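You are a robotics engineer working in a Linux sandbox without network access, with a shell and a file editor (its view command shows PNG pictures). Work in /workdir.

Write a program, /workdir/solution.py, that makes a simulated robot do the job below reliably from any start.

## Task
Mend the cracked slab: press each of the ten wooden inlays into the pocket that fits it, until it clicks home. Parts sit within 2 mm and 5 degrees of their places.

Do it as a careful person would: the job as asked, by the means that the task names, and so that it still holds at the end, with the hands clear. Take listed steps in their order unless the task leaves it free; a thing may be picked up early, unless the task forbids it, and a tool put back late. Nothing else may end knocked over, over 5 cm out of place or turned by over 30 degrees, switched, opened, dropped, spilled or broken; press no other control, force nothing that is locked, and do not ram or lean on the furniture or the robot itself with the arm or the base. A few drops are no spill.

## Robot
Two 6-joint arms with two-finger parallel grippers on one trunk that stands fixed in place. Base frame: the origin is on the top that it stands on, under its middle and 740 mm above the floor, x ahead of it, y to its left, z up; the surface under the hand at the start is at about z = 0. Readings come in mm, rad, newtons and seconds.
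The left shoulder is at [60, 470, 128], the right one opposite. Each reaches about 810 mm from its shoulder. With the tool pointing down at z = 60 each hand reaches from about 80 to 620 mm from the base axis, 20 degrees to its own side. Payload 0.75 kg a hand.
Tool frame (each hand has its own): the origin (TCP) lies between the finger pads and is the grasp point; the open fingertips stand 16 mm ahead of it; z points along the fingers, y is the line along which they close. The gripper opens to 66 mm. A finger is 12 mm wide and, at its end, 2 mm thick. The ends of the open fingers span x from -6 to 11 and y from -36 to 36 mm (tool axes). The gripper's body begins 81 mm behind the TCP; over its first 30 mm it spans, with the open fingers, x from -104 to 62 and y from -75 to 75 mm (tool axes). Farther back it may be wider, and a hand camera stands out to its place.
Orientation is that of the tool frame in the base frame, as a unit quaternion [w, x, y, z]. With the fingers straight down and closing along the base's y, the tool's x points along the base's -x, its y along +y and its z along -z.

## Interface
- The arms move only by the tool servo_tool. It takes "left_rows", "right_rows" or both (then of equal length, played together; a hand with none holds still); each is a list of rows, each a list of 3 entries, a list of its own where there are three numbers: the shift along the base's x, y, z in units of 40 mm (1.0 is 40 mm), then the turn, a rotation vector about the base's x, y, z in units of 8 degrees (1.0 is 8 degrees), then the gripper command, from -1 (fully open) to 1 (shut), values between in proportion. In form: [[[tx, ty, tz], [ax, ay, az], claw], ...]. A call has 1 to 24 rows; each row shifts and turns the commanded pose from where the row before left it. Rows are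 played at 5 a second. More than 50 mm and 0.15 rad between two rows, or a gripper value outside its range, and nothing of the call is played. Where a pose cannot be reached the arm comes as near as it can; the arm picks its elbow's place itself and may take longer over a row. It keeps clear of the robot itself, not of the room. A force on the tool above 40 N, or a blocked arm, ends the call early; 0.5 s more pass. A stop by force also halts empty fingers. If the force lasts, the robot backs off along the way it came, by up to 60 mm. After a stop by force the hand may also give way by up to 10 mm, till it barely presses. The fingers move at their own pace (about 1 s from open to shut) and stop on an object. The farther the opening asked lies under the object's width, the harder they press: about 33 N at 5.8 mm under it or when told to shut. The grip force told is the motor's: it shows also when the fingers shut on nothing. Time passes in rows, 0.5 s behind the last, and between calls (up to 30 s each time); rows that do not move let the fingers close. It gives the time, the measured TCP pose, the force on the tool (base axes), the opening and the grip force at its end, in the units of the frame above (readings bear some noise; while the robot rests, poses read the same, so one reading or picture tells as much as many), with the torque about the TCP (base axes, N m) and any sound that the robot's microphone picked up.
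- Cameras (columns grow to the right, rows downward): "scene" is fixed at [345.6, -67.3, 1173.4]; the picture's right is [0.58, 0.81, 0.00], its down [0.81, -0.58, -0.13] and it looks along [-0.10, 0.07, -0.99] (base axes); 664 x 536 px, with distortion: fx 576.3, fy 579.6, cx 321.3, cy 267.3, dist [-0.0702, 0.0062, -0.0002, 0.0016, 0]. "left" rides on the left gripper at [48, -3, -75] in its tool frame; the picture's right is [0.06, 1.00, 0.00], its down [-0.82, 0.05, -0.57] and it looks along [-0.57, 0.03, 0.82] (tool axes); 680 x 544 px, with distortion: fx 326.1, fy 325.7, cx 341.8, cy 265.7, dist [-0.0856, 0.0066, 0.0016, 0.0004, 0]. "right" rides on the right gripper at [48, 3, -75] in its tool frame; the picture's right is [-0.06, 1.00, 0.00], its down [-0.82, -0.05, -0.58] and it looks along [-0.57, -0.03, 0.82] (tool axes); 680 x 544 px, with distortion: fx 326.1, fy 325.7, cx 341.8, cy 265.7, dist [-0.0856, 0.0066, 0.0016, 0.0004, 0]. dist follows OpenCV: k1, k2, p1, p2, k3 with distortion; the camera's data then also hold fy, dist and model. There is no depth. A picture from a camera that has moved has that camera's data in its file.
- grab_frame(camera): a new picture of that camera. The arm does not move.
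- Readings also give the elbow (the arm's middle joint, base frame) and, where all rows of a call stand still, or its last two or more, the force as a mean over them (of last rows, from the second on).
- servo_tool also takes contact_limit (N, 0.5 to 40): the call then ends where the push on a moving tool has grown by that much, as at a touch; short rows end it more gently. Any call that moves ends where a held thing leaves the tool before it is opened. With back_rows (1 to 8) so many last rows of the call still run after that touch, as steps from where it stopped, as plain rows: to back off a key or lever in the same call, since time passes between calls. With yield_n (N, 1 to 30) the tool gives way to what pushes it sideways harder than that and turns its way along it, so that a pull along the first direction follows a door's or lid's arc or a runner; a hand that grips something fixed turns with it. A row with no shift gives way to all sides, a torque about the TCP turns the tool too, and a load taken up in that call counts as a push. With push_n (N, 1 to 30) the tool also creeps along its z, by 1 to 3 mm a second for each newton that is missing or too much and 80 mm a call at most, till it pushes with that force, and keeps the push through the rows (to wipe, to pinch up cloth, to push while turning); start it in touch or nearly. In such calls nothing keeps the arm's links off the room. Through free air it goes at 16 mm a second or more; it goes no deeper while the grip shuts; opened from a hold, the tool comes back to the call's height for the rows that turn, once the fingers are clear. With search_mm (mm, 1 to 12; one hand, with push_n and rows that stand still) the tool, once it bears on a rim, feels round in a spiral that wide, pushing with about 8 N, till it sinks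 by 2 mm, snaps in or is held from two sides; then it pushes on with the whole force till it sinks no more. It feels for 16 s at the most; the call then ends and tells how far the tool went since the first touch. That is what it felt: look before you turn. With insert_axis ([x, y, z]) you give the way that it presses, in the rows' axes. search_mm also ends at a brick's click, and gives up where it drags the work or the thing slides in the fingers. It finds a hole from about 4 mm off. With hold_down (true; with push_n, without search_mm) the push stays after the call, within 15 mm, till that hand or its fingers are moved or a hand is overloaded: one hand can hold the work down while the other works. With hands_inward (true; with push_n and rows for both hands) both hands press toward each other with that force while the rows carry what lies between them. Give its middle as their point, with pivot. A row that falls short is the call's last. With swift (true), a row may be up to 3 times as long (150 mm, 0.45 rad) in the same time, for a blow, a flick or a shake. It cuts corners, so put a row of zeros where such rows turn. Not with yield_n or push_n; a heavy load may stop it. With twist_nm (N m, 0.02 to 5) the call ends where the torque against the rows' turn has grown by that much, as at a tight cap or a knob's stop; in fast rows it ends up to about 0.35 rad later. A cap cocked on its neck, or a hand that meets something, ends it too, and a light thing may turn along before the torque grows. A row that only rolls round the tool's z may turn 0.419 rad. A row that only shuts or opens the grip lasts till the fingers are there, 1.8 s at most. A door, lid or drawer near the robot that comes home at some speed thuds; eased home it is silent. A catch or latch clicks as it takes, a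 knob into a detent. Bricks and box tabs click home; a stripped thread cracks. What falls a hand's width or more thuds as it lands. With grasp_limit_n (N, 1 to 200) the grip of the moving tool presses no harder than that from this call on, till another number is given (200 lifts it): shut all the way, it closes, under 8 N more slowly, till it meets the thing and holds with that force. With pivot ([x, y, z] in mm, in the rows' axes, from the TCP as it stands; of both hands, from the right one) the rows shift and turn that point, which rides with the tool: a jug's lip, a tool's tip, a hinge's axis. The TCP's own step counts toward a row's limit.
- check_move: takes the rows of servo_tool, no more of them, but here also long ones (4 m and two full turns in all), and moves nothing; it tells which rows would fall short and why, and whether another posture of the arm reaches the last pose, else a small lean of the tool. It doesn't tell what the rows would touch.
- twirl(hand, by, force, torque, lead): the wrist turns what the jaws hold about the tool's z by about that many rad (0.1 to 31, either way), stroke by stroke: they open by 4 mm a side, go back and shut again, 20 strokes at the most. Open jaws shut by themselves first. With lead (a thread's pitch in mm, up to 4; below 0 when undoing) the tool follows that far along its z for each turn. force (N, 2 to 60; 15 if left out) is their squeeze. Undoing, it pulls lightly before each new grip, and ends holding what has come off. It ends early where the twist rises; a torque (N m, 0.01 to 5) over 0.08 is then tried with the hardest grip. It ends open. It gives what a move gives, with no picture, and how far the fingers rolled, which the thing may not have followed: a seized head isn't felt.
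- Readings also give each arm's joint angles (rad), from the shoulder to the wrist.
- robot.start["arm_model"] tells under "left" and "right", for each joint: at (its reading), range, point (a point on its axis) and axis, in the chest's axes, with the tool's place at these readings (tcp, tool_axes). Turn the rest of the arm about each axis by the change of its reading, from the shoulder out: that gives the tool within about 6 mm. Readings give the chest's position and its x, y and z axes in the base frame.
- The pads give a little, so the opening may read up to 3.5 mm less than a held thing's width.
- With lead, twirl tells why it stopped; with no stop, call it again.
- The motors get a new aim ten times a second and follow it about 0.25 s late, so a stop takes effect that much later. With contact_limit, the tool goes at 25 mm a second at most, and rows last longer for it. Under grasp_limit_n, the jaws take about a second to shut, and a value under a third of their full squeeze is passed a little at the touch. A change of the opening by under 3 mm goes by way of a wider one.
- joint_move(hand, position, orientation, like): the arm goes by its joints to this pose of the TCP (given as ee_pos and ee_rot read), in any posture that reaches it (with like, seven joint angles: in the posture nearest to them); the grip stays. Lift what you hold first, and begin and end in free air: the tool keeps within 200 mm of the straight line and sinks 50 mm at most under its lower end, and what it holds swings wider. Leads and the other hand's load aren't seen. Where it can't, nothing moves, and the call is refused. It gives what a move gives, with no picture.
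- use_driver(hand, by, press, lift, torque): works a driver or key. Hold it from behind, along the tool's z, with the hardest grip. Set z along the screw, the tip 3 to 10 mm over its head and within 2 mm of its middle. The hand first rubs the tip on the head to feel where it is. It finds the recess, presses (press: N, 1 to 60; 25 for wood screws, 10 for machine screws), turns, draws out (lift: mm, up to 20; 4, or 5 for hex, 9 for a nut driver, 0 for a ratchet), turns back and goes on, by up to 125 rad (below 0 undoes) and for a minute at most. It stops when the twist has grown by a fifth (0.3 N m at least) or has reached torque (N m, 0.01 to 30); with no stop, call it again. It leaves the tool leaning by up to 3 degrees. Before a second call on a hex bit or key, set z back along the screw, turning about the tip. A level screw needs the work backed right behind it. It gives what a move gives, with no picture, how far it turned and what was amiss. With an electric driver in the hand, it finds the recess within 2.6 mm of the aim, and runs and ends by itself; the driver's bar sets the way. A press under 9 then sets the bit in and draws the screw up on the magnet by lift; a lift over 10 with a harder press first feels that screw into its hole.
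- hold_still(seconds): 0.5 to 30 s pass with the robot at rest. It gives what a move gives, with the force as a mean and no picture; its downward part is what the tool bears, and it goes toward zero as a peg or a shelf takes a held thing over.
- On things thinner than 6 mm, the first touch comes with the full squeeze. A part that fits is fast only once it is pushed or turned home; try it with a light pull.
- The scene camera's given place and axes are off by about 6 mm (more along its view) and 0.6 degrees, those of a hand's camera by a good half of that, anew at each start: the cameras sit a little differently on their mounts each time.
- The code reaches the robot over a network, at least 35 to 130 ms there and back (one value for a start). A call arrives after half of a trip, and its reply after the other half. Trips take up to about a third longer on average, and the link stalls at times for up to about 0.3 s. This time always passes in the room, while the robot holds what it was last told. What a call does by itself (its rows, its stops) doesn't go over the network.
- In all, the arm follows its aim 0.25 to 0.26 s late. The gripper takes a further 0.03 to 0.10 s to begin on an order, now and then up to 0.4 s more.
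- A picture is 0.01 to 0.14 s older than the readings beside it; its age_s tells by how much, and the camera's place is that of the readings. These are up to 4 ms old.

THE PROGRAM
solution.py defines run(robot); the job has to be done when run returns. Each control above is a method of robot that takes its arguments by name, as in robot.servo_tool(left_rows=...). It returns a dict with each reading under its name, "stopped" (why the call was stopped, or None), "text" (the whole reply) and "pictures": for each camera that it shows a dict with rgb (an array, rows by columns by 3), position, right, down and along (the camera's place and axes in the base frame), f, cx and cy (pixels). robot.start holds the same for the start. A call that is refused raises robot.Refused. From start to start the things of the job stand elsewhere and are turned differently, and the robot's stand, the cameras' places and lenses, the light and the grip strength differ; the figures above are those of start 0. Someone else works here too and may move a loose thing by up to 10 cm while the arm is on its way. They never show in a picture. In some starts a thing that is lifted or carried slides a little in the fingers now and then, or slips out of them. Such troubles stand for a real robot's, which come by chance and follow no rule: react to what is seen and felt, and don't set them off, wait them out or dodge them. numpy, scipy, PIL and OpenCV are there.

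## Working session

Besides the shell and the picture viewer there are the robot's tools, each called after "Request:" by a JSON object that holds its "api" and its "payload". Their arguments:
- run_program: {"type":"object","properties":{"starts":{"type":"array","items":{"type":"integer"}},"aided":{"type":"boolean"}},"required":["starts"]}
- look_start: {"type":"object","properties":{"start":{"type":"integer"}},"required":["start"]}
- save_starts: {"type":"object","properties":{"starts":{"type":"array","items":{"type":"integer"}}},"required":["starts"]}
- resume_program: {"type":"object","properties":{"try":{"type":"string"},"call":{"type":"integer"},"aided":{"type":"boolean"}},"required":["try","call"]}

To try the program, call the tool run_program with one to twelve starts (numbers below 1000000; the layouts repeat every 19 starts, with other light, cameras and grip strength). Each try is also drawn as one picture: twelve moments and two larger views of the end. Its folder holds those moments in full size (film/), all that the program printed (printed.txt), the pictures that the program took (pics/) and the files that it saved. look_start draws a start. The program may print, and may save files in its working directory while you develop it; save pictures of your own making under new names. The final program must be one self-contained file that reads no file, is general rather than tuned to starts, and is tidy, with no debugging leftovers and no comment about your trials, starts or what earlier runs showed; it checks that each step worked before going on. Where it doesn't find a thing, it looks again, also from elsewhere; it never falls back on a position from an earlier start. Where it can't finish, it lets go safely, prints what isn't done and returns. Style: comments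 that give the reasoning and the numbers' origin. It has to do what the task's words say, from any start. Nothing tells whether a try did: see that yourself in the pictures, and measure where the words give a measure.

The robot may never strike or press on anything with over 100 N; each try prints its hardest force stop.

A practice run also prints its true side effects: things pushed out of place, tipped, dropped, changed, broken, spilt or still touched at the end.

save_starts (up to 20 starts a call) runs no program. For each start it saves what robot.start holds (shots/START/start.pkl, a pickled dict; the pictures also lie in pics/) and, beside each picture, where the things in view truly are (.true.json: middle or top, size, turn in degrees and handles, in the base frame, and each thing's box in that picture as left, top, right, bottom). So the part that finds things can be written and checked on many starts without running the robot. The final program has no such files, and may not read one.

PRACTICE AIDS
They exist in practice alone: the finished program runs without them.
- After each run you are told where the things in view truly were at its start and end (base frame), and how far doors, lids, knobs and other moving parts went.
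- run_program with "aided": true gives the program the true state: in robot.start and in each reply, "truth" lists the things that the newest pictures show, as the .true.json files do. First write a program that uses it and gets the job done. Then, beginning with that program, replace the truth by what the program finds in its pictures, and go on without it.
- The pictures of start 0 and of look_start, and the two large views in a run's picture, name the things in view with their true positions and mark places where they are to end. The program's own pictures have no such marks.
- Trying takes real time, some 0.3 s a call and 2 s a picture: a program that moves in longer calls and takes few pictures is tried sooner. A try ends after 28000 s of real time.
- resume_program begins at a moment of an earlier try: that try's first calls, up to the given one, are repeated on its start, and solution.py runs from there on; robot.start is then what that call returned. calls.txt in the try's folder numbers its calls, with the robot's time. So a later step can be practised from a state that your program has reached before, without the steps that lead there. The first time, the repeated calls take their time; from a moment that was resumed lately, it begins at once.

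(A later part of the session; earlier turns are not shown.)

View /workdir/v/a.png

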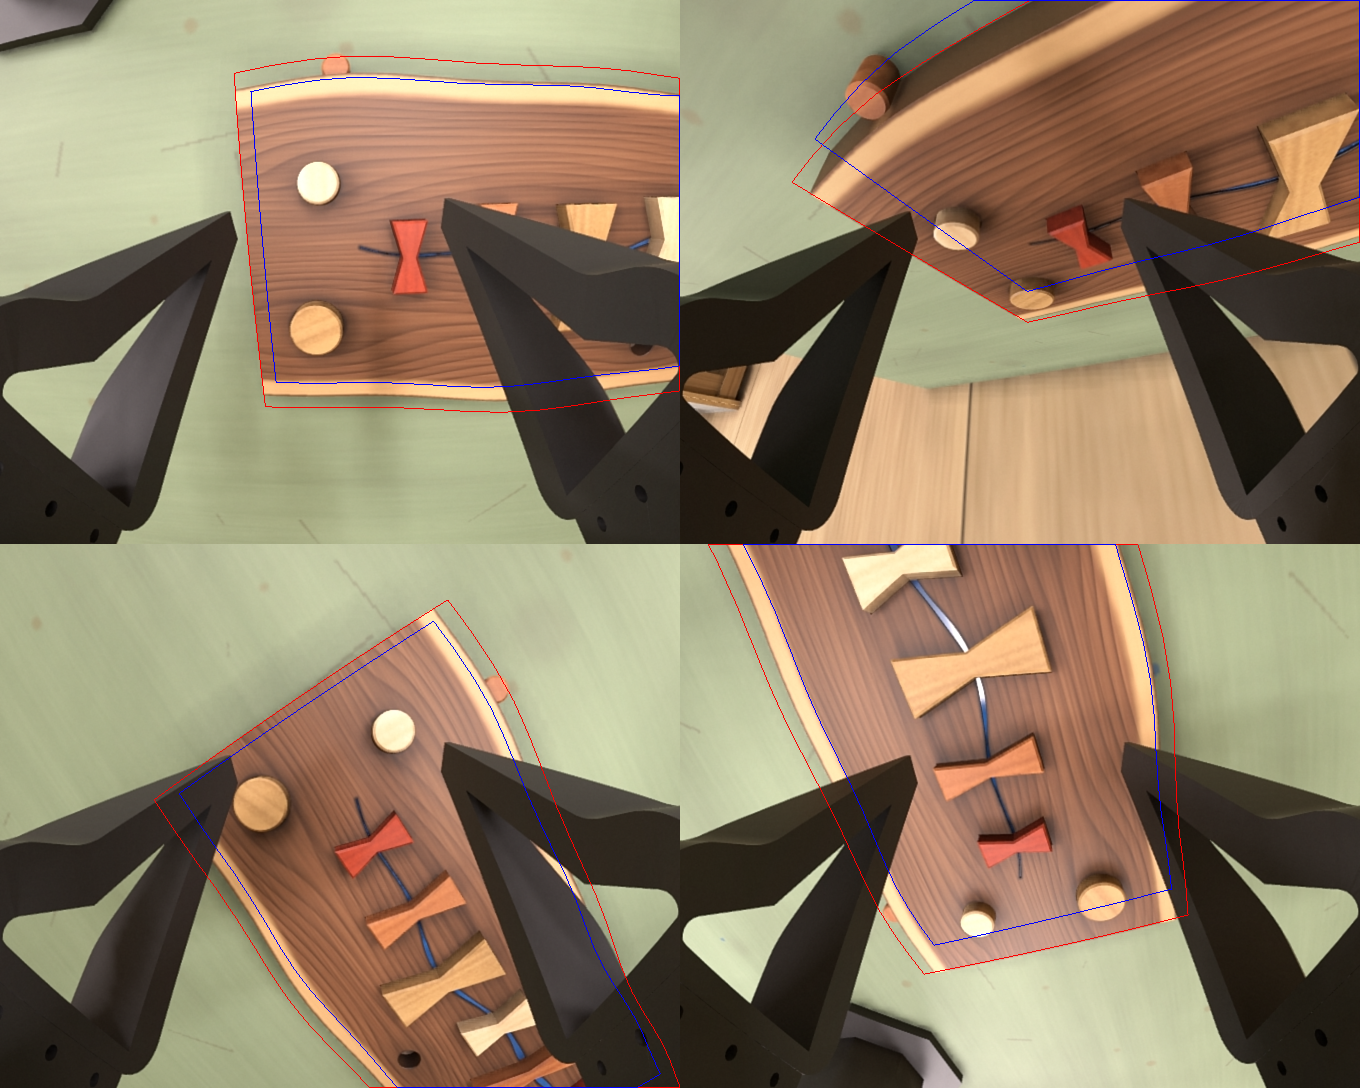

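```bash
cd /workdir && ls && wc -l vis.py arm.py plan.py job.py final.py solution.py && cat vis.py
```

```text
__pycache__
arm.py
ba.py
ba2.pkl
ba2.py
bak
bak2
bak3
build.py
cal1.py
cal2.py
cal3.pkl
clumsy.py
clumsy_solution.py
col.py
dev.py
dev_solution.py
devlog.py
e1.py
e2.py
e3.py
e4.py
e5.py
e6.py
ed.py
final.py
fing.py
job.py
lay.py
ortho.npy
pics
plan.py
plot.py
runs
shots
show.py
sid.py
sid2.py
sid3.py
solution.py
st.py
start0
t1.py
t2.py
t3.py
t4.py
t5.py
t6.py
t7.py
t8.py
t9.py
th.py
th2.py
th3.py
th4.py
ti.py
ti2.py
to.py
tp.py
tq.py
tr.py
tr2.py
ts.py
v
vis.py
xs.npy
   903 vis.py
   341 arm.py
   405 plan.py
   568 job.py
  2155 final.py
  2155 solution.py
  6527 total
import itertools
import re
from collections import Counter
from dataclasses import dataclass
from functools import cached_property, lru_cache

import cv2
import numpy as np
from scipy.interpolate import CubicSpline
from scipy.spatial import ConvexHull
from scipy.spatial.transform import Rotation

# ---------------------------------------------------------------------------
# Rigid poses: 4 x 4 matrices, mm and rad
# ---------------------------------------------------------------------------
DEG = np.pi / 180
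EX, EY, EZ = np.eye(3)


def pose(shift=(0, 0, 0), turn=(0, 0, 0)):
    T = np.eye(4)
    T[:3, :3] = Rotation.from_rotvec(np.array(turn, float)).as_matrix()
    T[:3, 3] = shift
    return T


def inv(T):
    out = np.eye(4)
    out[:3, :3] = T[:3, :3].T
    out[:3, 3] = -T[:3, :3].T @ T[:3, 3]
    return out


def apply(T, points):
    return np.asarray(points, float) @ T[:3, :3].T + T[:3, 3]


def placed(poses, points):
    """The points under each of many poses."""
    return points @ poses[:, :3, :3].transpose(0, 2, 1) + poses[:, None, :3, 3]


def steps(limit, step):
    return np.arange(-int(limit / step), int(limit / step) + 1) * step


def poses_round(x=(0,), y=(0,), z=(0,), roll=(0,), pitch=(0,), yaw=(0,)):
    """Every combination of these shifts (mm) and turns (degrees)."""
    turns = np.array([pose(turn=np.multiply(turn, DEG)) for turn in itertools.product(roll, pitch, yaw)])
    poses = np.repeat(turns[None], len(x) * len(y) * len(z), 0)
    poses[:, :, :3, 3] = np.array(list(itertools.product(x, y, z)))[:, None]
    return poses.reshape(-1, 4, 4)


def turn_of(T):
    return Rotation.from_matrix(T[:3, :3]).as_rotvec()


def six(T):
    """Shift and rotation vector of a pose, as one vector."""
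    return np.r_[T[:3, 3], turn_of(T)]


def unit(v):
    return v / (np.linalg.norm(v, axis=-1, keepdims=True) + 1e-12)


# ---------------------------------------------------------------------------
# The drawing of the work, measured in rectified hand-camera pictures
# ---------------------------------------------------------------------------
INLAY_HEIGHT = 22.0
CHAMFER = 1.0
SLAB_TOP = 30.0
SLAB_HALF_LENGTH = 220.0
POCKET_DEPTH = 12.0
PROUD = INLAY_HEIGHT - POCKET_DEPTH
PLAY = 0.3            # between an inlay and its pocket, on each side


@dataclass(frozen=True)
class Kind:
    """An inlay's shape, and its pocket's middle on the slab (x across, y along)."""
    name: str
    length: float
    width: float
    waist: float      # 0 for a round inlay
    pocket: tuple

    @property
    def round(self):
        return self.waist == 0

    def outline(self, grow=0.0):
        """Corners of the outline, anticlockwise, with the length along x."""
        if self.round:
            a = np.arange(40) * np.pi / 20
            return (self.width / 2 + grow) * np.c_[np.cos(a), np.sin(a)]
        slope = (self.width - self.waist) / self.length
        side = grow * np.hypot(1, slope)
        x, y, w = self.length / 2 + grow, self.width / 2 + side + slope * grow, self.waist / 2 + side
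        return np.array([[x, y], [0, w], [-x, y], [-x, -y], [0, -w], [x, -y]])


KINDS = [
    Kind("butterfly 40", 40, 19.2, 7.9, (1.3, -128.0)),
    Kind("butterfly 56", 56, 20.2, 8.3, (2.1, -80.0)),
    Kind("butterfly 72", 72, 30.2, 12.5, (11.5, -28.0)),
    Kind("butterfly 48", 48, 24.2, 9.9, (-3.9, 23.85)),
    Kind("butterfly 80", 80, 23.3, 9.6, (-4.7, 75.75)),
    Kind("butterfly 64", 64, 27.3, 11.2, (-12.1, 129.7)),
    Kind("butterfly 88", 88, 31.3, 12.8, (3.9, 184.7)),
    Kind("round 22", 22, 22, 0, (-40.7, -175.95)),
    Kind("round 30", 30, 30, 0, (41.1, -181.95)),
    Kind("round 16", 16, 16, 0, (63.1, 21.8)),
]

# Borders of the pale sapwood bands (x at even steps from y = -220 to 220), with
# the way towards the pale side, and those of the blue crack (y = -156 to 220).
BAND_BORDERS = [
    (1, [-93.8, -96.1, -97.6, -97.8, -96.1, -93.8, -91.6, -90.5, -90.0, -89.8, -88.7,
         -86.9, -85.6, -85.8, -87.6, -90.3, -92.6, -93.7, -93.7, -94.3, -95.1]),
    (-1, [86.9, 87.7, 88.1, 88.2, 89.5, 91.6, 94.3, 96.0, 96.1, 94.8, 93.0,
          91.8, 91.2, 90.9, 90.0, 87.8, 85.5, 83.8, 83.9, 85.6, 87.6]),
]
BAND_WIDTH = 10.0
CRACK_BORDERS = [
    (1, [-5.9, -1.5, 0.5, 0.3, -0.1, 0.8, 4.2, 7.8, 10.2, 9.2, 4.5, -0.6, -6.2,
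         -7.6, -7.4, -7.2, -6.9, -10.4, -12.6, -14.5, -13.1, -7.4, -2.9, 3.1, 3.7, 2.8]),
    (-1, [-3.8, 0.5, 2.4, 2.3, 1.8, 3.2, 6.1, 10.5, 12.8, 11.9, 8.1, 1.8, -1.9,
          -4.4, -3.8, -2.2, -3.5, -4.9, -8.7, -9.7, -7.4, -3.3, 4.2, 7.5, 10.1, 9.1]),
]

# Mixes of red, green and blue that grow across an edge.
REDDER = (1.0, 0.0, 0.0)
BRIGHTER = (0.4, 0.4, 0.2)
BLUER = (-0.7, 0.0, 0.7)
GREENER = (-0.8, 0.8, 0.0)
ANY_CHANGE = (0.0, 0.0, 0.0)


@dataclass
class Edges:
    """Points on a thing's edges, in its own frame."""
    at: np.ndarray
    along: np.ndarray
    across: np.ndarray    # towards the side where the colour mix is greater
    mix: np.ndarray
    blur: np.ndarray      # how unsure the edge's place is, in pixels

    @staticmethod
    def make(at, along, across, mix, blur=0.3):
        at = np.asarray(at, float)
        wide = [np.broadcast_to(np.asarray(v, float), at.shape) for v in (along, across, mix)]
        return Edges(at, *wide, np.full(len(at), blur))

    @staticmethod
    def line(a, b, across, mix, step=2.0, margin=1.5, blur=0.3):
        a, b = np.asarray(a, float), np.asarray(b, float)
        length = np.linalg.norm(b - a)
        s = np.linspace(margin, length - margin, max(2, int((length - 2 * margin) / step) + 1))
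        return Edges.make(a + s[:, None] * unit(b - a), unit(b - a), across, mix, blur)

    @staticmethod
    def join(parts):
        return Edges(*(np.concatenate(column) for column in zip(*(vars(p).values() for p in parts))))

    def pick(self, which):
        return Edges(*(column[which] for column in vars(self).values()))

    def moved(self, T):
        R = T[:3, :3].T
        return Edges(apply(T, self.at), self.along @ R, self.across @ R, self.mix, self.blur)


def lifted(xy, z):
    return np.c_[xy, np.full(len(xy), float(z))]


def rim(kind, grow, z, mix, step=2.0, blur=0.3):
    """The outline of an inlay or pocket at one height; 'across' points outward."""
    if kind.round:
        radius = kind.width / 2 + grow
        a = np.linspace(0, 2 * np.pi, int(2 * np.pi * radius / min(step, 1.5)), endpoint=False)
        out = lifted(np.c_[np.cos(a), np.sin(a)], 0)
        return Edges.make(radius * out + (0, 0, z), np.cross((0, 0, 1), out), out, mix, blur)
    corners = lifted(kind.outline(grow), z)
    return Edges.join([Edges.line(a, b, unit(np.cross(b - a, (0, 0, 1))), mix, step, blur=blur)
                       for a, b in zip(corners, np.roll(corners, -1, 0))])


def curve(knots, y0, y1, y, side, mix, blur):
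    spline = CubicSpline(np.linspace(y0, y1, len(knots)), knots)
    along = unit(lifted(np.c_[spline(y, 1), np.ones(len(y))], 0))
    return Edges.make(lifted(np.c_[spline(y), y], 0), along, side * np.cross(along, (0, 0, 1)), mix, blur)


def slab_edges(eye, filled=()):
    """Lines on the slab's top, which is the plane z = 0 of the slab's frame."""
    parts = [rim(k, PLAY, 0, REDDER).moved(pose((*k.pocket, 0))) for k in KINDS if k not in filled]
    y = np.arange(-215, 216, 4.0)
    for side, knots in BAND_BORDERS:
        parts.append(curve(knots, -220, 220, y, side, REDDER, 0.5))
        parts.append(curve(np.add(knots, side * BAND_WIDTH), -220, 220, y, -side, BRIGHTER, 1.5))
    y = np.array([v for v in np.arange(-150, 218, 2.5)
                  if all(abs(v - k.pocket[1]) > k.waist / 2 + 3 for k in KINDS if not k.round)])
    parts += [curve(knots, -156, 220, y, side, BLUER, 0.4) for side, knots in CRACK_BORDERS]
    for side in (-1, 1):
        # From beyond the end, its sawn face shows, and the green begins at its foot.
        end = side * SLAB_HALF_LENGTH
        z = 0 if side * eye[1] < SLAB_HALF_LENGTH else -SLAB_TOP
        parts.append(Edges.line((-82, end, z), (76, end, z), (0, side, 0), GREENER, 3.0, blur=0.5))
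    return Edges.join(parts)


# ---------------------------------------------------------------------------
# Pictures, and fitting a thing's edges to them
# ---------------------------------------------------------------------------
WOOD = 0.14    # the least that counts as wood; see View.colours


class View:
    ray_tables = {}

    def __init__(self, picture):
        self.rgb = np.asarray(picture["rgb"]).astype(np.float32)
        self.focal = np.array([picture["f"], picture.get("fy", picture["f"])], float)
        self.middle = np.array([picture["cx"], picture["cy"]], float)
        self.dist = np.asarray(picture.get("dist", np.zeros(5)), float)
        self.told = np.eye(4)     # the camera's pose as the robot reckons it
        self.told[:3, :3] = Rotation.from_matrix(
            np.array([picture[axis] for axis in ("right", "down", "along")]).T).as_matrix()
        self.told[:3, 3] = picture["position"]
        self.camera = self.told   # the best knowledge of that pose
        self.blocked = np.zeros(self.rgb.shape[:2], np.uint8)

    def project(self, points):
        """Pixels of points given in the camera's frame."""
        k1, k2, p1, p2, k3 = self.dist
        z = np.maximum(points[..., 2], 1.0)
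        x, y = points[..., 0] / z, points[..., 1] / z
        r2 = np.minimum(x * x + y * y, 3.5)    # the lens model holds no farther out
        k = 1 + r2 * (k1 + r2 * (k2 + r2 * k3))
        return np.stack([x * k + 2 * p1 * x * y + p2 * (r2 + 2 * x * x),
                         y * k + 2 * p2 * x * y + p1 * (r2 + 2 * y * y)], -1) * self.focal + self.middle

    def pixels(self, points):
        """Pixels of points given in the base frame."""
        return self.project(apply(inv(self.camera), points))

    @cached_property
    def rays(self):
        """Each pixel's line of sight in the camera's frame; worked out once for a lens."""
        lens = (*self.focal, *self.middle, *self.dist)
        if lens not in self.ray_tables:
            seen = (np.dstack(np.indices(self.blocked.shape)[::-1]) - self.middle) / self.focal
            ray = np.dstack([seen, np.ones(self.blocked.shape)])
            for _ in range(8):
                ray[..., :2] += seen - (self.project(ray) - self.middle) / self.focal
            self.ray_tables[lens] = ray.astype(np.float32)
        return self.ray_tables[lens]

    def ground(self, z):
        """For each pixel, the x and y where its line of sight meets a level plane."""
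        rays = self.rays @ self.camera[:3, :3].T.astype(np.float32)
        return self.camera[:2, 3] + rays[..., :2] * (z - self.camera[2, 3]) / np.minimum(rays[..., 2:], -1e-3)

    def plan(self, image, middle, z, half, step=1.0):
        """A square of the picture as seen from above: rows along x, columns along y."""
        ticks = np.arange(-half, half + step / 2, step)
        x, y = np.meshgrid(middle[0] + ticks, middle[1] + ticks, indexing="ij")
        pixels = self.pixels(np.dstack([x, y, np.full_like(x, z)])).astype(np.float32)
        return cv2.remap(image.astype(np.float32), pixels, None, cv2.INTER_LINEAR)

    @cached_property
    def colours(self):
        """Where the green table shows, and how much each pixel looks like wood.

        The table's own colour serves as white balance. Against it the woods reach
        0.3 to 0.6, or half of that in shade, and the grey robot stays under 0.1.
        """
        smooth = cv2.GaussianBlur(self.rgb, (0, 0), 0.8) + 4
        green = cv2.GaussianBlur(np.log(smooth) @ np.float32([-1, 2, -1]), (0, 0), 1)
        r, g, b = np.moveaxis(smooth - 4, -1, 0)
        glaring = (r > 248) & (r > g - 2) & (b < r - 25)    # pale wood, with its red cut off at white
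        lit = (g > 51) & ~glaring
        table = lit & (green > np.percentile(green[lit], 92) - 0.15)
        r, g, b = np.moveaxis(smooth / np.median(smooth[table], 0), -1, 0)
        wood = np.maximum(r - g - 0.6 * np.maximum(b - g, 0), np.where(glaring, 0.3, -1))
        return table & (wood < WOOD), wood    # yellow wood has as much green in it as the table

    def shows(self, pixels, blocked=None, border=5):
        h, w = self.blocked.shape
        u, v = np.moveaxis(np.rint(np.clip(pixels, -1, 9999)).astype(int), -1, 0)
        inside = (u >= border) & (u < w - border) & (v >= border) & (v < h - border)
        mask = self.blocked if blocked is None else blocked
        return inside & (mask[np.clip(v, 0, h - 1), np.clip(u, 0, w - 1)] == 0)

    def cover(self, solids, margin=0):
        """Mask of the pixels that convex solids (corners in the camera's frame) take up."""
        mask = np.zeros_like(self.blocked)
        for corners in solids:
            flat = (corners[:, :2] / np.maximum(corners[:, 2:], 1.0)).astype(np.float32)
            hull = cv2.convexHull(flat)[:, 0]
            t = np.linspace(0, 1, 8, endpoint=False)[:, None]
            border = np.concatenate([a + t * (b - a) for a, b in zip(hull, np.roll(hull, -1, 0))])
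            pixels = np.clip(self.project(lifted(border, 1)), -3000, 3000)
            cv2.fillPoly(mask, [np.rint(pixels * 8).astype(np.int32)], 1, shift=3)
        if margin:
            mask = cv2.dilate(mask, cv2.getStructuringElement(cv2.MORPH_ELLIPSE, (2 * margin + 1,) * 2))
        return mask

    def lines(self, edges, T):
        """Mask of the pixels on and next to a thing's edges."""
        mask = np.zeros_like(self.blocked)
        ends = self.project(apply(T, np.stack([edges.at - 2 * edges.along, edges.at + 2 * edges.along], 1)))
        cv2.polylines(mask, list(np.rint(np.clip(ends, -3000, 3000)).astype(np.int32)), False, 1, 5)
        return mask

    def trace(self, edges, T):
        """Pixels of the edge points, and the picture's direction across each edge."""
        pixels = self.project(apply(T, edges.at))
        along = unit(self.project(apply(T, edges.at + 0.1 * edges.along)) - pixels)
        normal = along[:, ::-1] * (1, -1)
        side = self.project(apply(T, edges.at + 0.1 * edges.across)) - pixels
        return pixels, normal * np.where((side * normal).sum(1) < 0, -1, 1)[:, None]

    def seek(self, pixels, normal, mix, reach):
        """Distance along each normal to the edge that shows there, and its contrast."""
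        s = np.arange(-reach - 1.5, reach + 1.6, 0.5)
        t = np.arange(-2, 3.0)
        grid = (pixels[:, None, None] + s[None, :, None, None] * normal[:, None, None]
< truncated lines 406-696 >
...ocked=None):
    """Fit an inlay within so many mm sideways, and degrees of tilt, of a pose in the base frame."""
    prior = inv(view.camera) @ T
    to_own = carried(inv(T) @ pose((T @ MIDDLE)[:3, 3]))
    cov = to_own @ spread((6, 6, 3), (tilt, tilt, 6)) @ to_own.T
    nearby = poses_round(steps(reach, 2), steps(reach, 2), yaw=(-4, 0, 4))
    guesses = inv(view.camera) @ about_middle(T, nearby) if reach else None
    # With the table all round it, only steps towards green count as its outline.
    mix, pixels = (ANY_CHANGE, 5) if relief(apply(T, SHAPES[kind].edges.at)).max() > 0 else (GREENER, 8)
    return fit_inlay(view, kind, prior, cov, guesses, mix, pixels,
                     lambda points: behind_slab(view, relief, points), blocked)


def fit_in_pocket(view, kind, home):
    """Fit an inlay that stands, perhaps cocked, at some height in its pocket."""
    prior = inv(view.camera) @ home @ pose((0, 0, 3))
    guesses = prior @ poses_round(z=steps(6, 1.5) + 3, roll=steps(24, 6),
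                                  pitch=steps(24, 3) * 30 / max(kind.length, 30))
    # Only its upper edges count, for the lower ones are mistaken for the pocket's rim.
    return fit_inlay(view, kind, prior, spread((1, 1, 5), (6, 6, 0.6)), guesses, ANY_CHANGE, 4,
                     lambda points: apply(inv(home) @ view.camera, points)[:, 2] < POCKET_DEPTH + 5.5)


def well_in(home, T):
    """Whether an inlay stands so deep and so upright in its pocket that a press may bring it home."""
    off = six(inv(home) @ T)
    return -4 < off[2] < POCKET_DEPTH - 1 and np.linalg.norm(off[3:5]) < 10 * DEG


def covered(kind, middles, patch):
    """For each pose of an inlay's middle, the share of a patch's points that show within the box round it.

    Poses and points are given in the camera's frame.
    """
    eyes, rays = -middles[:, None, :3, 3] @ middles[:, :3, :3], patch @ middles[:, :3, :3] + 1e-9
    half = np.array([kind.length, kind.width, INLAY_HEIGHT]) / 2 + 2
    a, b = (-half - eyes) / rays, (half - eyes) / rays
    return (np.minimum(a, b).max(2) < np.maximum(a, b).min(2)).mean(1)


def find_fallen(view, kind, patch, relief, explained):
    """Find an inlay that shows at a patch of points, in any attitude and on any ground; None if it doesn't.

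    relief gives the height of the ground under points, and the mask 'explained' covers
    the edges of known things. Each guess is lowered till it rests on the ground; the
    best ones are varied and tried again.
    """
    _, edges, faces = prism(kind, [(-0.4, 0.4), (-0.4, INLAY_HEIGHT - 0.4)], 5.0, 4 if kind.round else 1)
    edges = edges.moved(inv(MIDDLE))
    edges.mix = 0 * edges.mix
    is_corner = (faces[:, 0] * faces[:, 1]).sum(1) < 0.5
    (x, y, _), patch = patch.mean(0), apply(inv(view.camera), patch)

    def weigh(poses):
        eyes = -np.einsum("nji,nj->ni", poses[:, :3, :3], poses[:, :3, 3])
        facing = np.einsum("pfk,npk->npf", faces, eyes[:, None] - edges.at) > 0
        return (facing[..., 0] != facing[..., 1]) + 0.5 * (facing.all(2) & is_corner)

    def best(poses, blur, keep):
        points = placed(poses, edges.at)
        poses[:, 2, 3] += (relief(points) - points[..., 2]).max(1)
        poses = inv(view.camera) @ poses
        share = covered(kind, poses, patch)
        return view.camera @ best_guesses(view, edges, poses[share >= 0.8 * share.max()], blur, keep, explained, weigh)

    def plausible(fit):
        # The slab's grain offers edges too. But an inlay covers the patch, hides the table and doesn't float.
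        T = view.camera @ fit.T
        return (fit.count > 50 and covered(kind, (fit.T @ MIDDLE)[None], patch)[0] > 0.6
                and view.colours[0][SHAPES[kind].cover(view, fit.T) > 0].mean() < 0.1
                and T[2, 3] - lowered(kind, T, relief)[2, 3] < 7)

    # Upright, on its side or on its end, and turned in steps that move its ends by 5 mm.
    ticks, yaws = steps(14 + kind.length / 4, 3), np.arange(0, 180, 600 / max(kind.length, 40))
    attitudes = [(0, 0, yaw) for yaw in yaws[:1 if kind.round else None]] + [(90, 0, yaw) for yaw in yaws]
    attitudes += [] if kind.round else [(0, 90, yaw) for yaw in range(0, 180, 20)]
    resting = [best(poses_round(x + ticks, y + ticks, yaw=(yaw,)) @ poses_round(roll=(roll,), pitch=(pitch,)), 3.5, 4)
               for roll, pitch, yaw in attitudes]
    poses = best(np.concatenate(resting), 3.5, 100)
    random = np.random.default_rng(0)
    for mm, degrees, blur, keep in ((3, 16, 3.5, 80), (2, 8, 2.5, 40), (1, 4, 2, 8)):
        varied = np.repeat(poses, 9000 // len(poses), 0)
        turns = random.normal(0, degrees * DEG, (len(varied), 3)) * random.integers(0, 2, (len(varied), 3))
        varied[:, :3, :3] = varied[:, :3, :3] @ Rotation.from_rotvec(turns).as_matrix()
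        varied[:, :2, 3] += random.normal(0, mm, (len(varied), 2))
        poses = best(np.concatenate([poses, varied]), blur, keep)

    # One picture tells a tilt poorly, so the inlay rests on a face unless a tilt fits clearly better.
    free = [fit_loose(view, kind, T @ inv(MIDDLE), 0, 8, relief, explained) for T in poses]
    starts = [view.camera @ best_fit(free).T] + [T @ inv(MIDDLE) for T in (*poses, *(group[0] for group in resting))]
    square = [fit_loose(view, kind, lowered(kind, squared(kind, T), relief), 0, 1, relief, explained) for T in starts]
    ranked = sorted(free + square, key=lambda fit: -fit.merit * (1.25 if fit in square else 1))
    return next(filter(plausible, ranked), None)


# ---------------------------------------------------------------------------
# Finding the slab and the loose inlays
# ---------------------------------------------------------------------------
def seat(kind):
    """An inlay's pose in the slab's frame once it is home."""
    return pose((*kind.pocket, -POCKET_DEPTH))


def level(T, z):
    """The pose laid flat at this height."""
    return pose((*T[:2, 3], z), (0, 0, np.arctan2(T[1, 0] - T[0, 1], T[0, 0] + T[1, 1])))


def beyond_slab(xy):
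    """Roughly how far points (in the slab's frame) lie outside its outline."""
    x, y = xy[..., 0], xy[..., 1]
    low, high = (np.interp(y, np.linspace(-220, 220, len(knots)), knots) for _, knots in BAND_BORDERS)
    return np.maximum(np.maximum(low - x, x - high) - BAND_WIDTH, np.abs(y) - SLAB_HALF_LENGTH)


@lru_cache(maxsize=1)
def height_map(filled):
    """Heights above the table, at every mm from -250 to 250 in the slab's frame."""
    grid = lifted(np.indices((501, 501)).reshape(2, -1).T - 250, INLAY_HEIGHT / 2)
    heights = np.where(beyond_slab(grid) < 0, SLAB_TOP, 0)
    for kind in KINDS:
        inside = SHAPES[kind].distance(grid - (*kind.pocket, 0)) < 1
        heights[inside] += INLAY_HEIGHT * (kind in filled) - POCKET_DEPTH
    return heights.reshape(501, 501)


def edges_on_slab(eye, seated):
    """The slab's own lines and those of the inlays in it, as far as an eye sees them."""
    edges = slab_edges(eye, seated)
    for kind in seated:
        edges = edges.pick(~hides(SHAPES[kind].walls, edges.at - seat(kind)[:3, 3], eye - seat(kind)[:3, 3], 1.5))
    for kind in seated:    # they stand proud, and have some play
        proud = SHAPES[kind].seen_from(eye - seat(kind)[:3, 3], ANY_CHANGE, creases=False).moved(seat(kind))
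        proud.blur = proud.blur * 2.5
        edges = Edges.join([edges, proud.pick(proud.at[:, 2] > 1).pick(slice(None, None, 2))])
    return edges


def fit_slab(view, slab, seated, cov, guesses=None, reach=9):
    """Fit the slab near a pose in the base frame; cov is that of the camera's own pose."""
    prior = inv(view.camera) @ slab
    edges = edges_on_slab(inv(prior)[:3, 3], seated)
    starts = [prior]
    if guesses is not None:
        starts = best_guesses(view, edges.pick(slice(None, None, 4)), guesses, 3, 4)
    cov = carried(inv(prior)) @ cov @ carried(inv(prior)).T
    return best_fit(fit_edges(view, lambda _: edges, T, prior, cov, reach) for T in starts)


def locate_slab(view, seated):
    """Find the slab anywhere on the table, as an oblong of wood with no wood round it."""
    step, half, middle = 5.0, 750, np.array([350.0, 0])
    table, wood = view.colours
    evidence = view.plan(np.float32(wood > WOOD) - table, middle, SLAB_TOP, half, step)
    ticks = np.arange(-280, 281, step)
    grid = lifted(np.dstack(np.meshgrid(ticks, ticks, indexing="ij")).reshape(-1, 2), 0)
    matches = []
    for yaw in np.arange(0, 180, 3) * DEG:
        outside = beyond_slab(apply(pose(turn=(0, 0, -yaw)), grid)).reshape(len(ticks), -1)
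        template = np.float32(outside < 0) - 2 * np.float32((outside > 10) & (outside < 40))
        _, score, _, corner = cv2.minMaxLoc(cv2.matchTemplate(evidence, template, cv2.TM_CCORR))
        matches.append((score, yaw, *(middle - half - ticks[0] + step * np.array(corner[::-1]))))
    _, yaw, x, y = max(matches)
    fits = []
    for slab in (pose((x, y, SLAB_TOP), (0, 0, yaw + half_turn)) for half_turn in (0, np.pi)):
        guesses = [inv(view.camera) @ slab @ pose((dx, dy, 0), (0, 0, turn * DEG))
                   for dx, dy in itertools.product(range(-12, 13, 3), repeat=2) for turn in (-3, -1.5, 0, 1.5, 3)]
        fits.append(fit_slab(view, slab, seated, spread(12, (0.5, 0.5, 3)), guesses, 6))
    return best_fit(fits)


@dataclass(eq=False)
class Piece:
    """An inlay as last seen."""
    kind: Kind
    T: np.ndarray
    sharp: bool = True    # seen whole and from near, so that its kind is sure

    @property
    def middle(self):
        return (self.T @ MIDDLE)[:3, 3]

    @property
    def square(self):
        """Resting on a face."""
        return squared(self.kind, self.T)[2, :3] @ self.T[2, :3] > np.cos(4 * DEG)

    @property
    def plain(self):
        """Flat on the table and, as far as is known, right way up."""
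        return self.T[2, 2] > np.cos(4 * DEG) and self.T[2, 3] < 9

    def distance(self, points):
        return SHAPES[self.kind].distance(apply(inv(self.T), points))


def match_outline(view, evidence, middle, kinds):
    """The inlay and pose whose outline best covers the wood in a plan of the picture.

    The evidence is 1 on wood, -1 off it and 0 where the view is blocked.
    """
    eye, half, size = view.camera[:3, 3], len(evidence) // 2, 60

    def trial(kind, yaw):
        T = pose((*middle[:2], 0), (0, 0, yaw))
        template = np.zeros((2 * size + 1,) * 2, np.uint8)
        for solid in SHAPES[kind].solids:
            sight = apply(T, solid) - eye
            flat = eye + sight * (middle[2] - eye[2]) / sight[:, 2:] - middle + size
            hull = cv2.convexHull(np.rint(flat[:, 1::-1] * 16).astype(np.int32))
            cv2.fillConvexPoly(template, hull, 255, cv2.LINE_AA, 4)
        template = np.clip(template / np.float32(127.5) - 1, 0, 1)    # the fill spills half a pixel
        _, score, _, (column, row) = cv2.minMaxLoc(cv2.matchTemplate(evidence, template, cv2.TM_CCORR))
        shown = (np.abs(evidence[row:, column:][:2 * size + 1, :2 * size + 1]) > 0)
        whole = (template * shown).sum() / template.sum()
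        # A slight cost for size prefers the smallest inlay that explains a half-hidden blob.
        return (score - 0.03 * template.sum(), kind, yaw, whole,
                pose((row + size - half, column + size - half, 0)) @ T)

    def best(trials):
        return max(trials, key=lambda t: t[0])

    coarse = [best(trial(kind, yaw) for yaw in np.arange(0, 1 if kind.round else 180, 12) * DEG) for kind in kinds]
    score, kind, _, whole, T = best(trial(kind, yaw + turn * DEG)
                                    for _, kind, yaw, _, _ in sorted(coarse, key=lambda t: -t[0])[:3]
                                    for turn in (-6, -3, 0, 3, 6))
    return kind, T, score / np.maximum(evidence, 0).sum(), whole


def find_pieces(view, slab, borders, kinds):
    """The loose inlays that a picture shows on the table."""
    table, wood = view.colours
    ground = view.ground(INLAY_HEIGHT / 2)
    hidden = (view.blocked > 0) | (ground < borders[0] + 30).any(2) | (ground > borders[1] - 30).any(2)
    for z in (0, SLAB_TOP / 2, SLAB_TOP):
        hidden |= beyond_slab((view.ground(z) - slab[:2, 3]) @ slab[:2, :2]) < 5
    count, labels = cv2.connectedComponents(np.uint8((wood > WOOD) & ~hidden))
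    pieces = []
    for label in np.flatnonzero(np.bincount(labels.ravel()) > 15)[1:]:
        blob = labels == label
        middle = np.r_[ground[blob].mean(0), INLAY_HEIGHT / 2]
        near = cv2.dilate(np.uint8(blob), np.ones((5, 5))) > 0
        ring = (cv2.dilate(np.uint8(blob), np.ones((13, 13))) > 0) & ~near
        if table[ring].mean() < 0.25 or np.ptp(ground[blob], axis=0).max() > 150:
            continue    # not on the table, or too large
        # Half-way between the table's colour and the inlay's lies its true border.
        share = np.clip((wood / np.percentile(wood[blob], 60) - 0.45) * 4, -1, 1)
        evidence = view.plan(np.where(hidden, 0, np.where(near, share, -1)), middle, middle[2], 85)
        if cv2.erode(np.uint8(evidence > 0), np.ones((5, 5))).sum() < 25:
            continue    # a speck, or a sliver of the slab
        kind, T, likeness, whole = match_outline(view, evidence, middle, kinds)
        near_by = np.linalg.norm(middle - view.camera[:3, 3]) < 330
        pieces.append(Piece(kind, T, near_by and whole > 0.9 and likeness > 0.75))
    return pieces


def find_strays(view, slab, known):
    """The patches of wood (some points of each), on the slab or against it, that no known inlay explains.

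    With the slab's dark heartwood as white balance, twice the red less the blue is
    1.6 or more on all four woods of the inlays, and stays under 1.3 on the slab.
    """
    beyond = [beyond_slab((view.ground(z) - slab[:2, 3]) @ slab[:2, :2]) for z in (0, SLAB_TOP / 2, SLAB_TOP)]
    pixel = (view.camera[2, 3] - SLAB_TOP) / view.focal[0]    # mm
    free = view.blocked == 0
    for piece in known:
        free &= SHAPES[piece.kind].cover(view, inv(view.camera) @ piece.T, int(2.5 / pixel) + 1) == 0
    heart = free & (beyond[2] < -2 * BAND_WIDTH - 3)    # within the bark and the sapwood
    odd = free & (view.colours[1] > WOOD) & (np.min(beyond, 0) > 4) & (np.min(beyond, 0) < 45)
    if heart.any():
        smooth = cv2.GaussianBlur(view.rgb, (0, 0), 1 / pixel) + 4
        odd |= heart & ((smooth / np.median(smooth[heart], 0)) @ (2, 0, -1) > 1.4)
    odd = cv2.morphologyEx(np.uint8(odd), cv2.MORPH_OPEN, np.ones((int(3 / pixel) + 1,) * 2))
    view.odd = odd  # dev
    count, labels = cv2.connectedComponents(cv2.dilate(odd, np.ones((int(20 / pixel),) * 2)))
    blobs = sorted(((labels == label) & (odd > 0) for label in range(1, count)), key=lambda blob: -blob.sum())
    patches = []
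    for blob in blobs:
        if blob.sum() * pixel ** 2 > 30:
            z = SLAB_TOP * heart[blob].any() + INLAY_HEIGHT / 2
            patches.append(lifted(view.ground(z)[blob][::blob.sum() // 30 + 1], z))
    return patches
```

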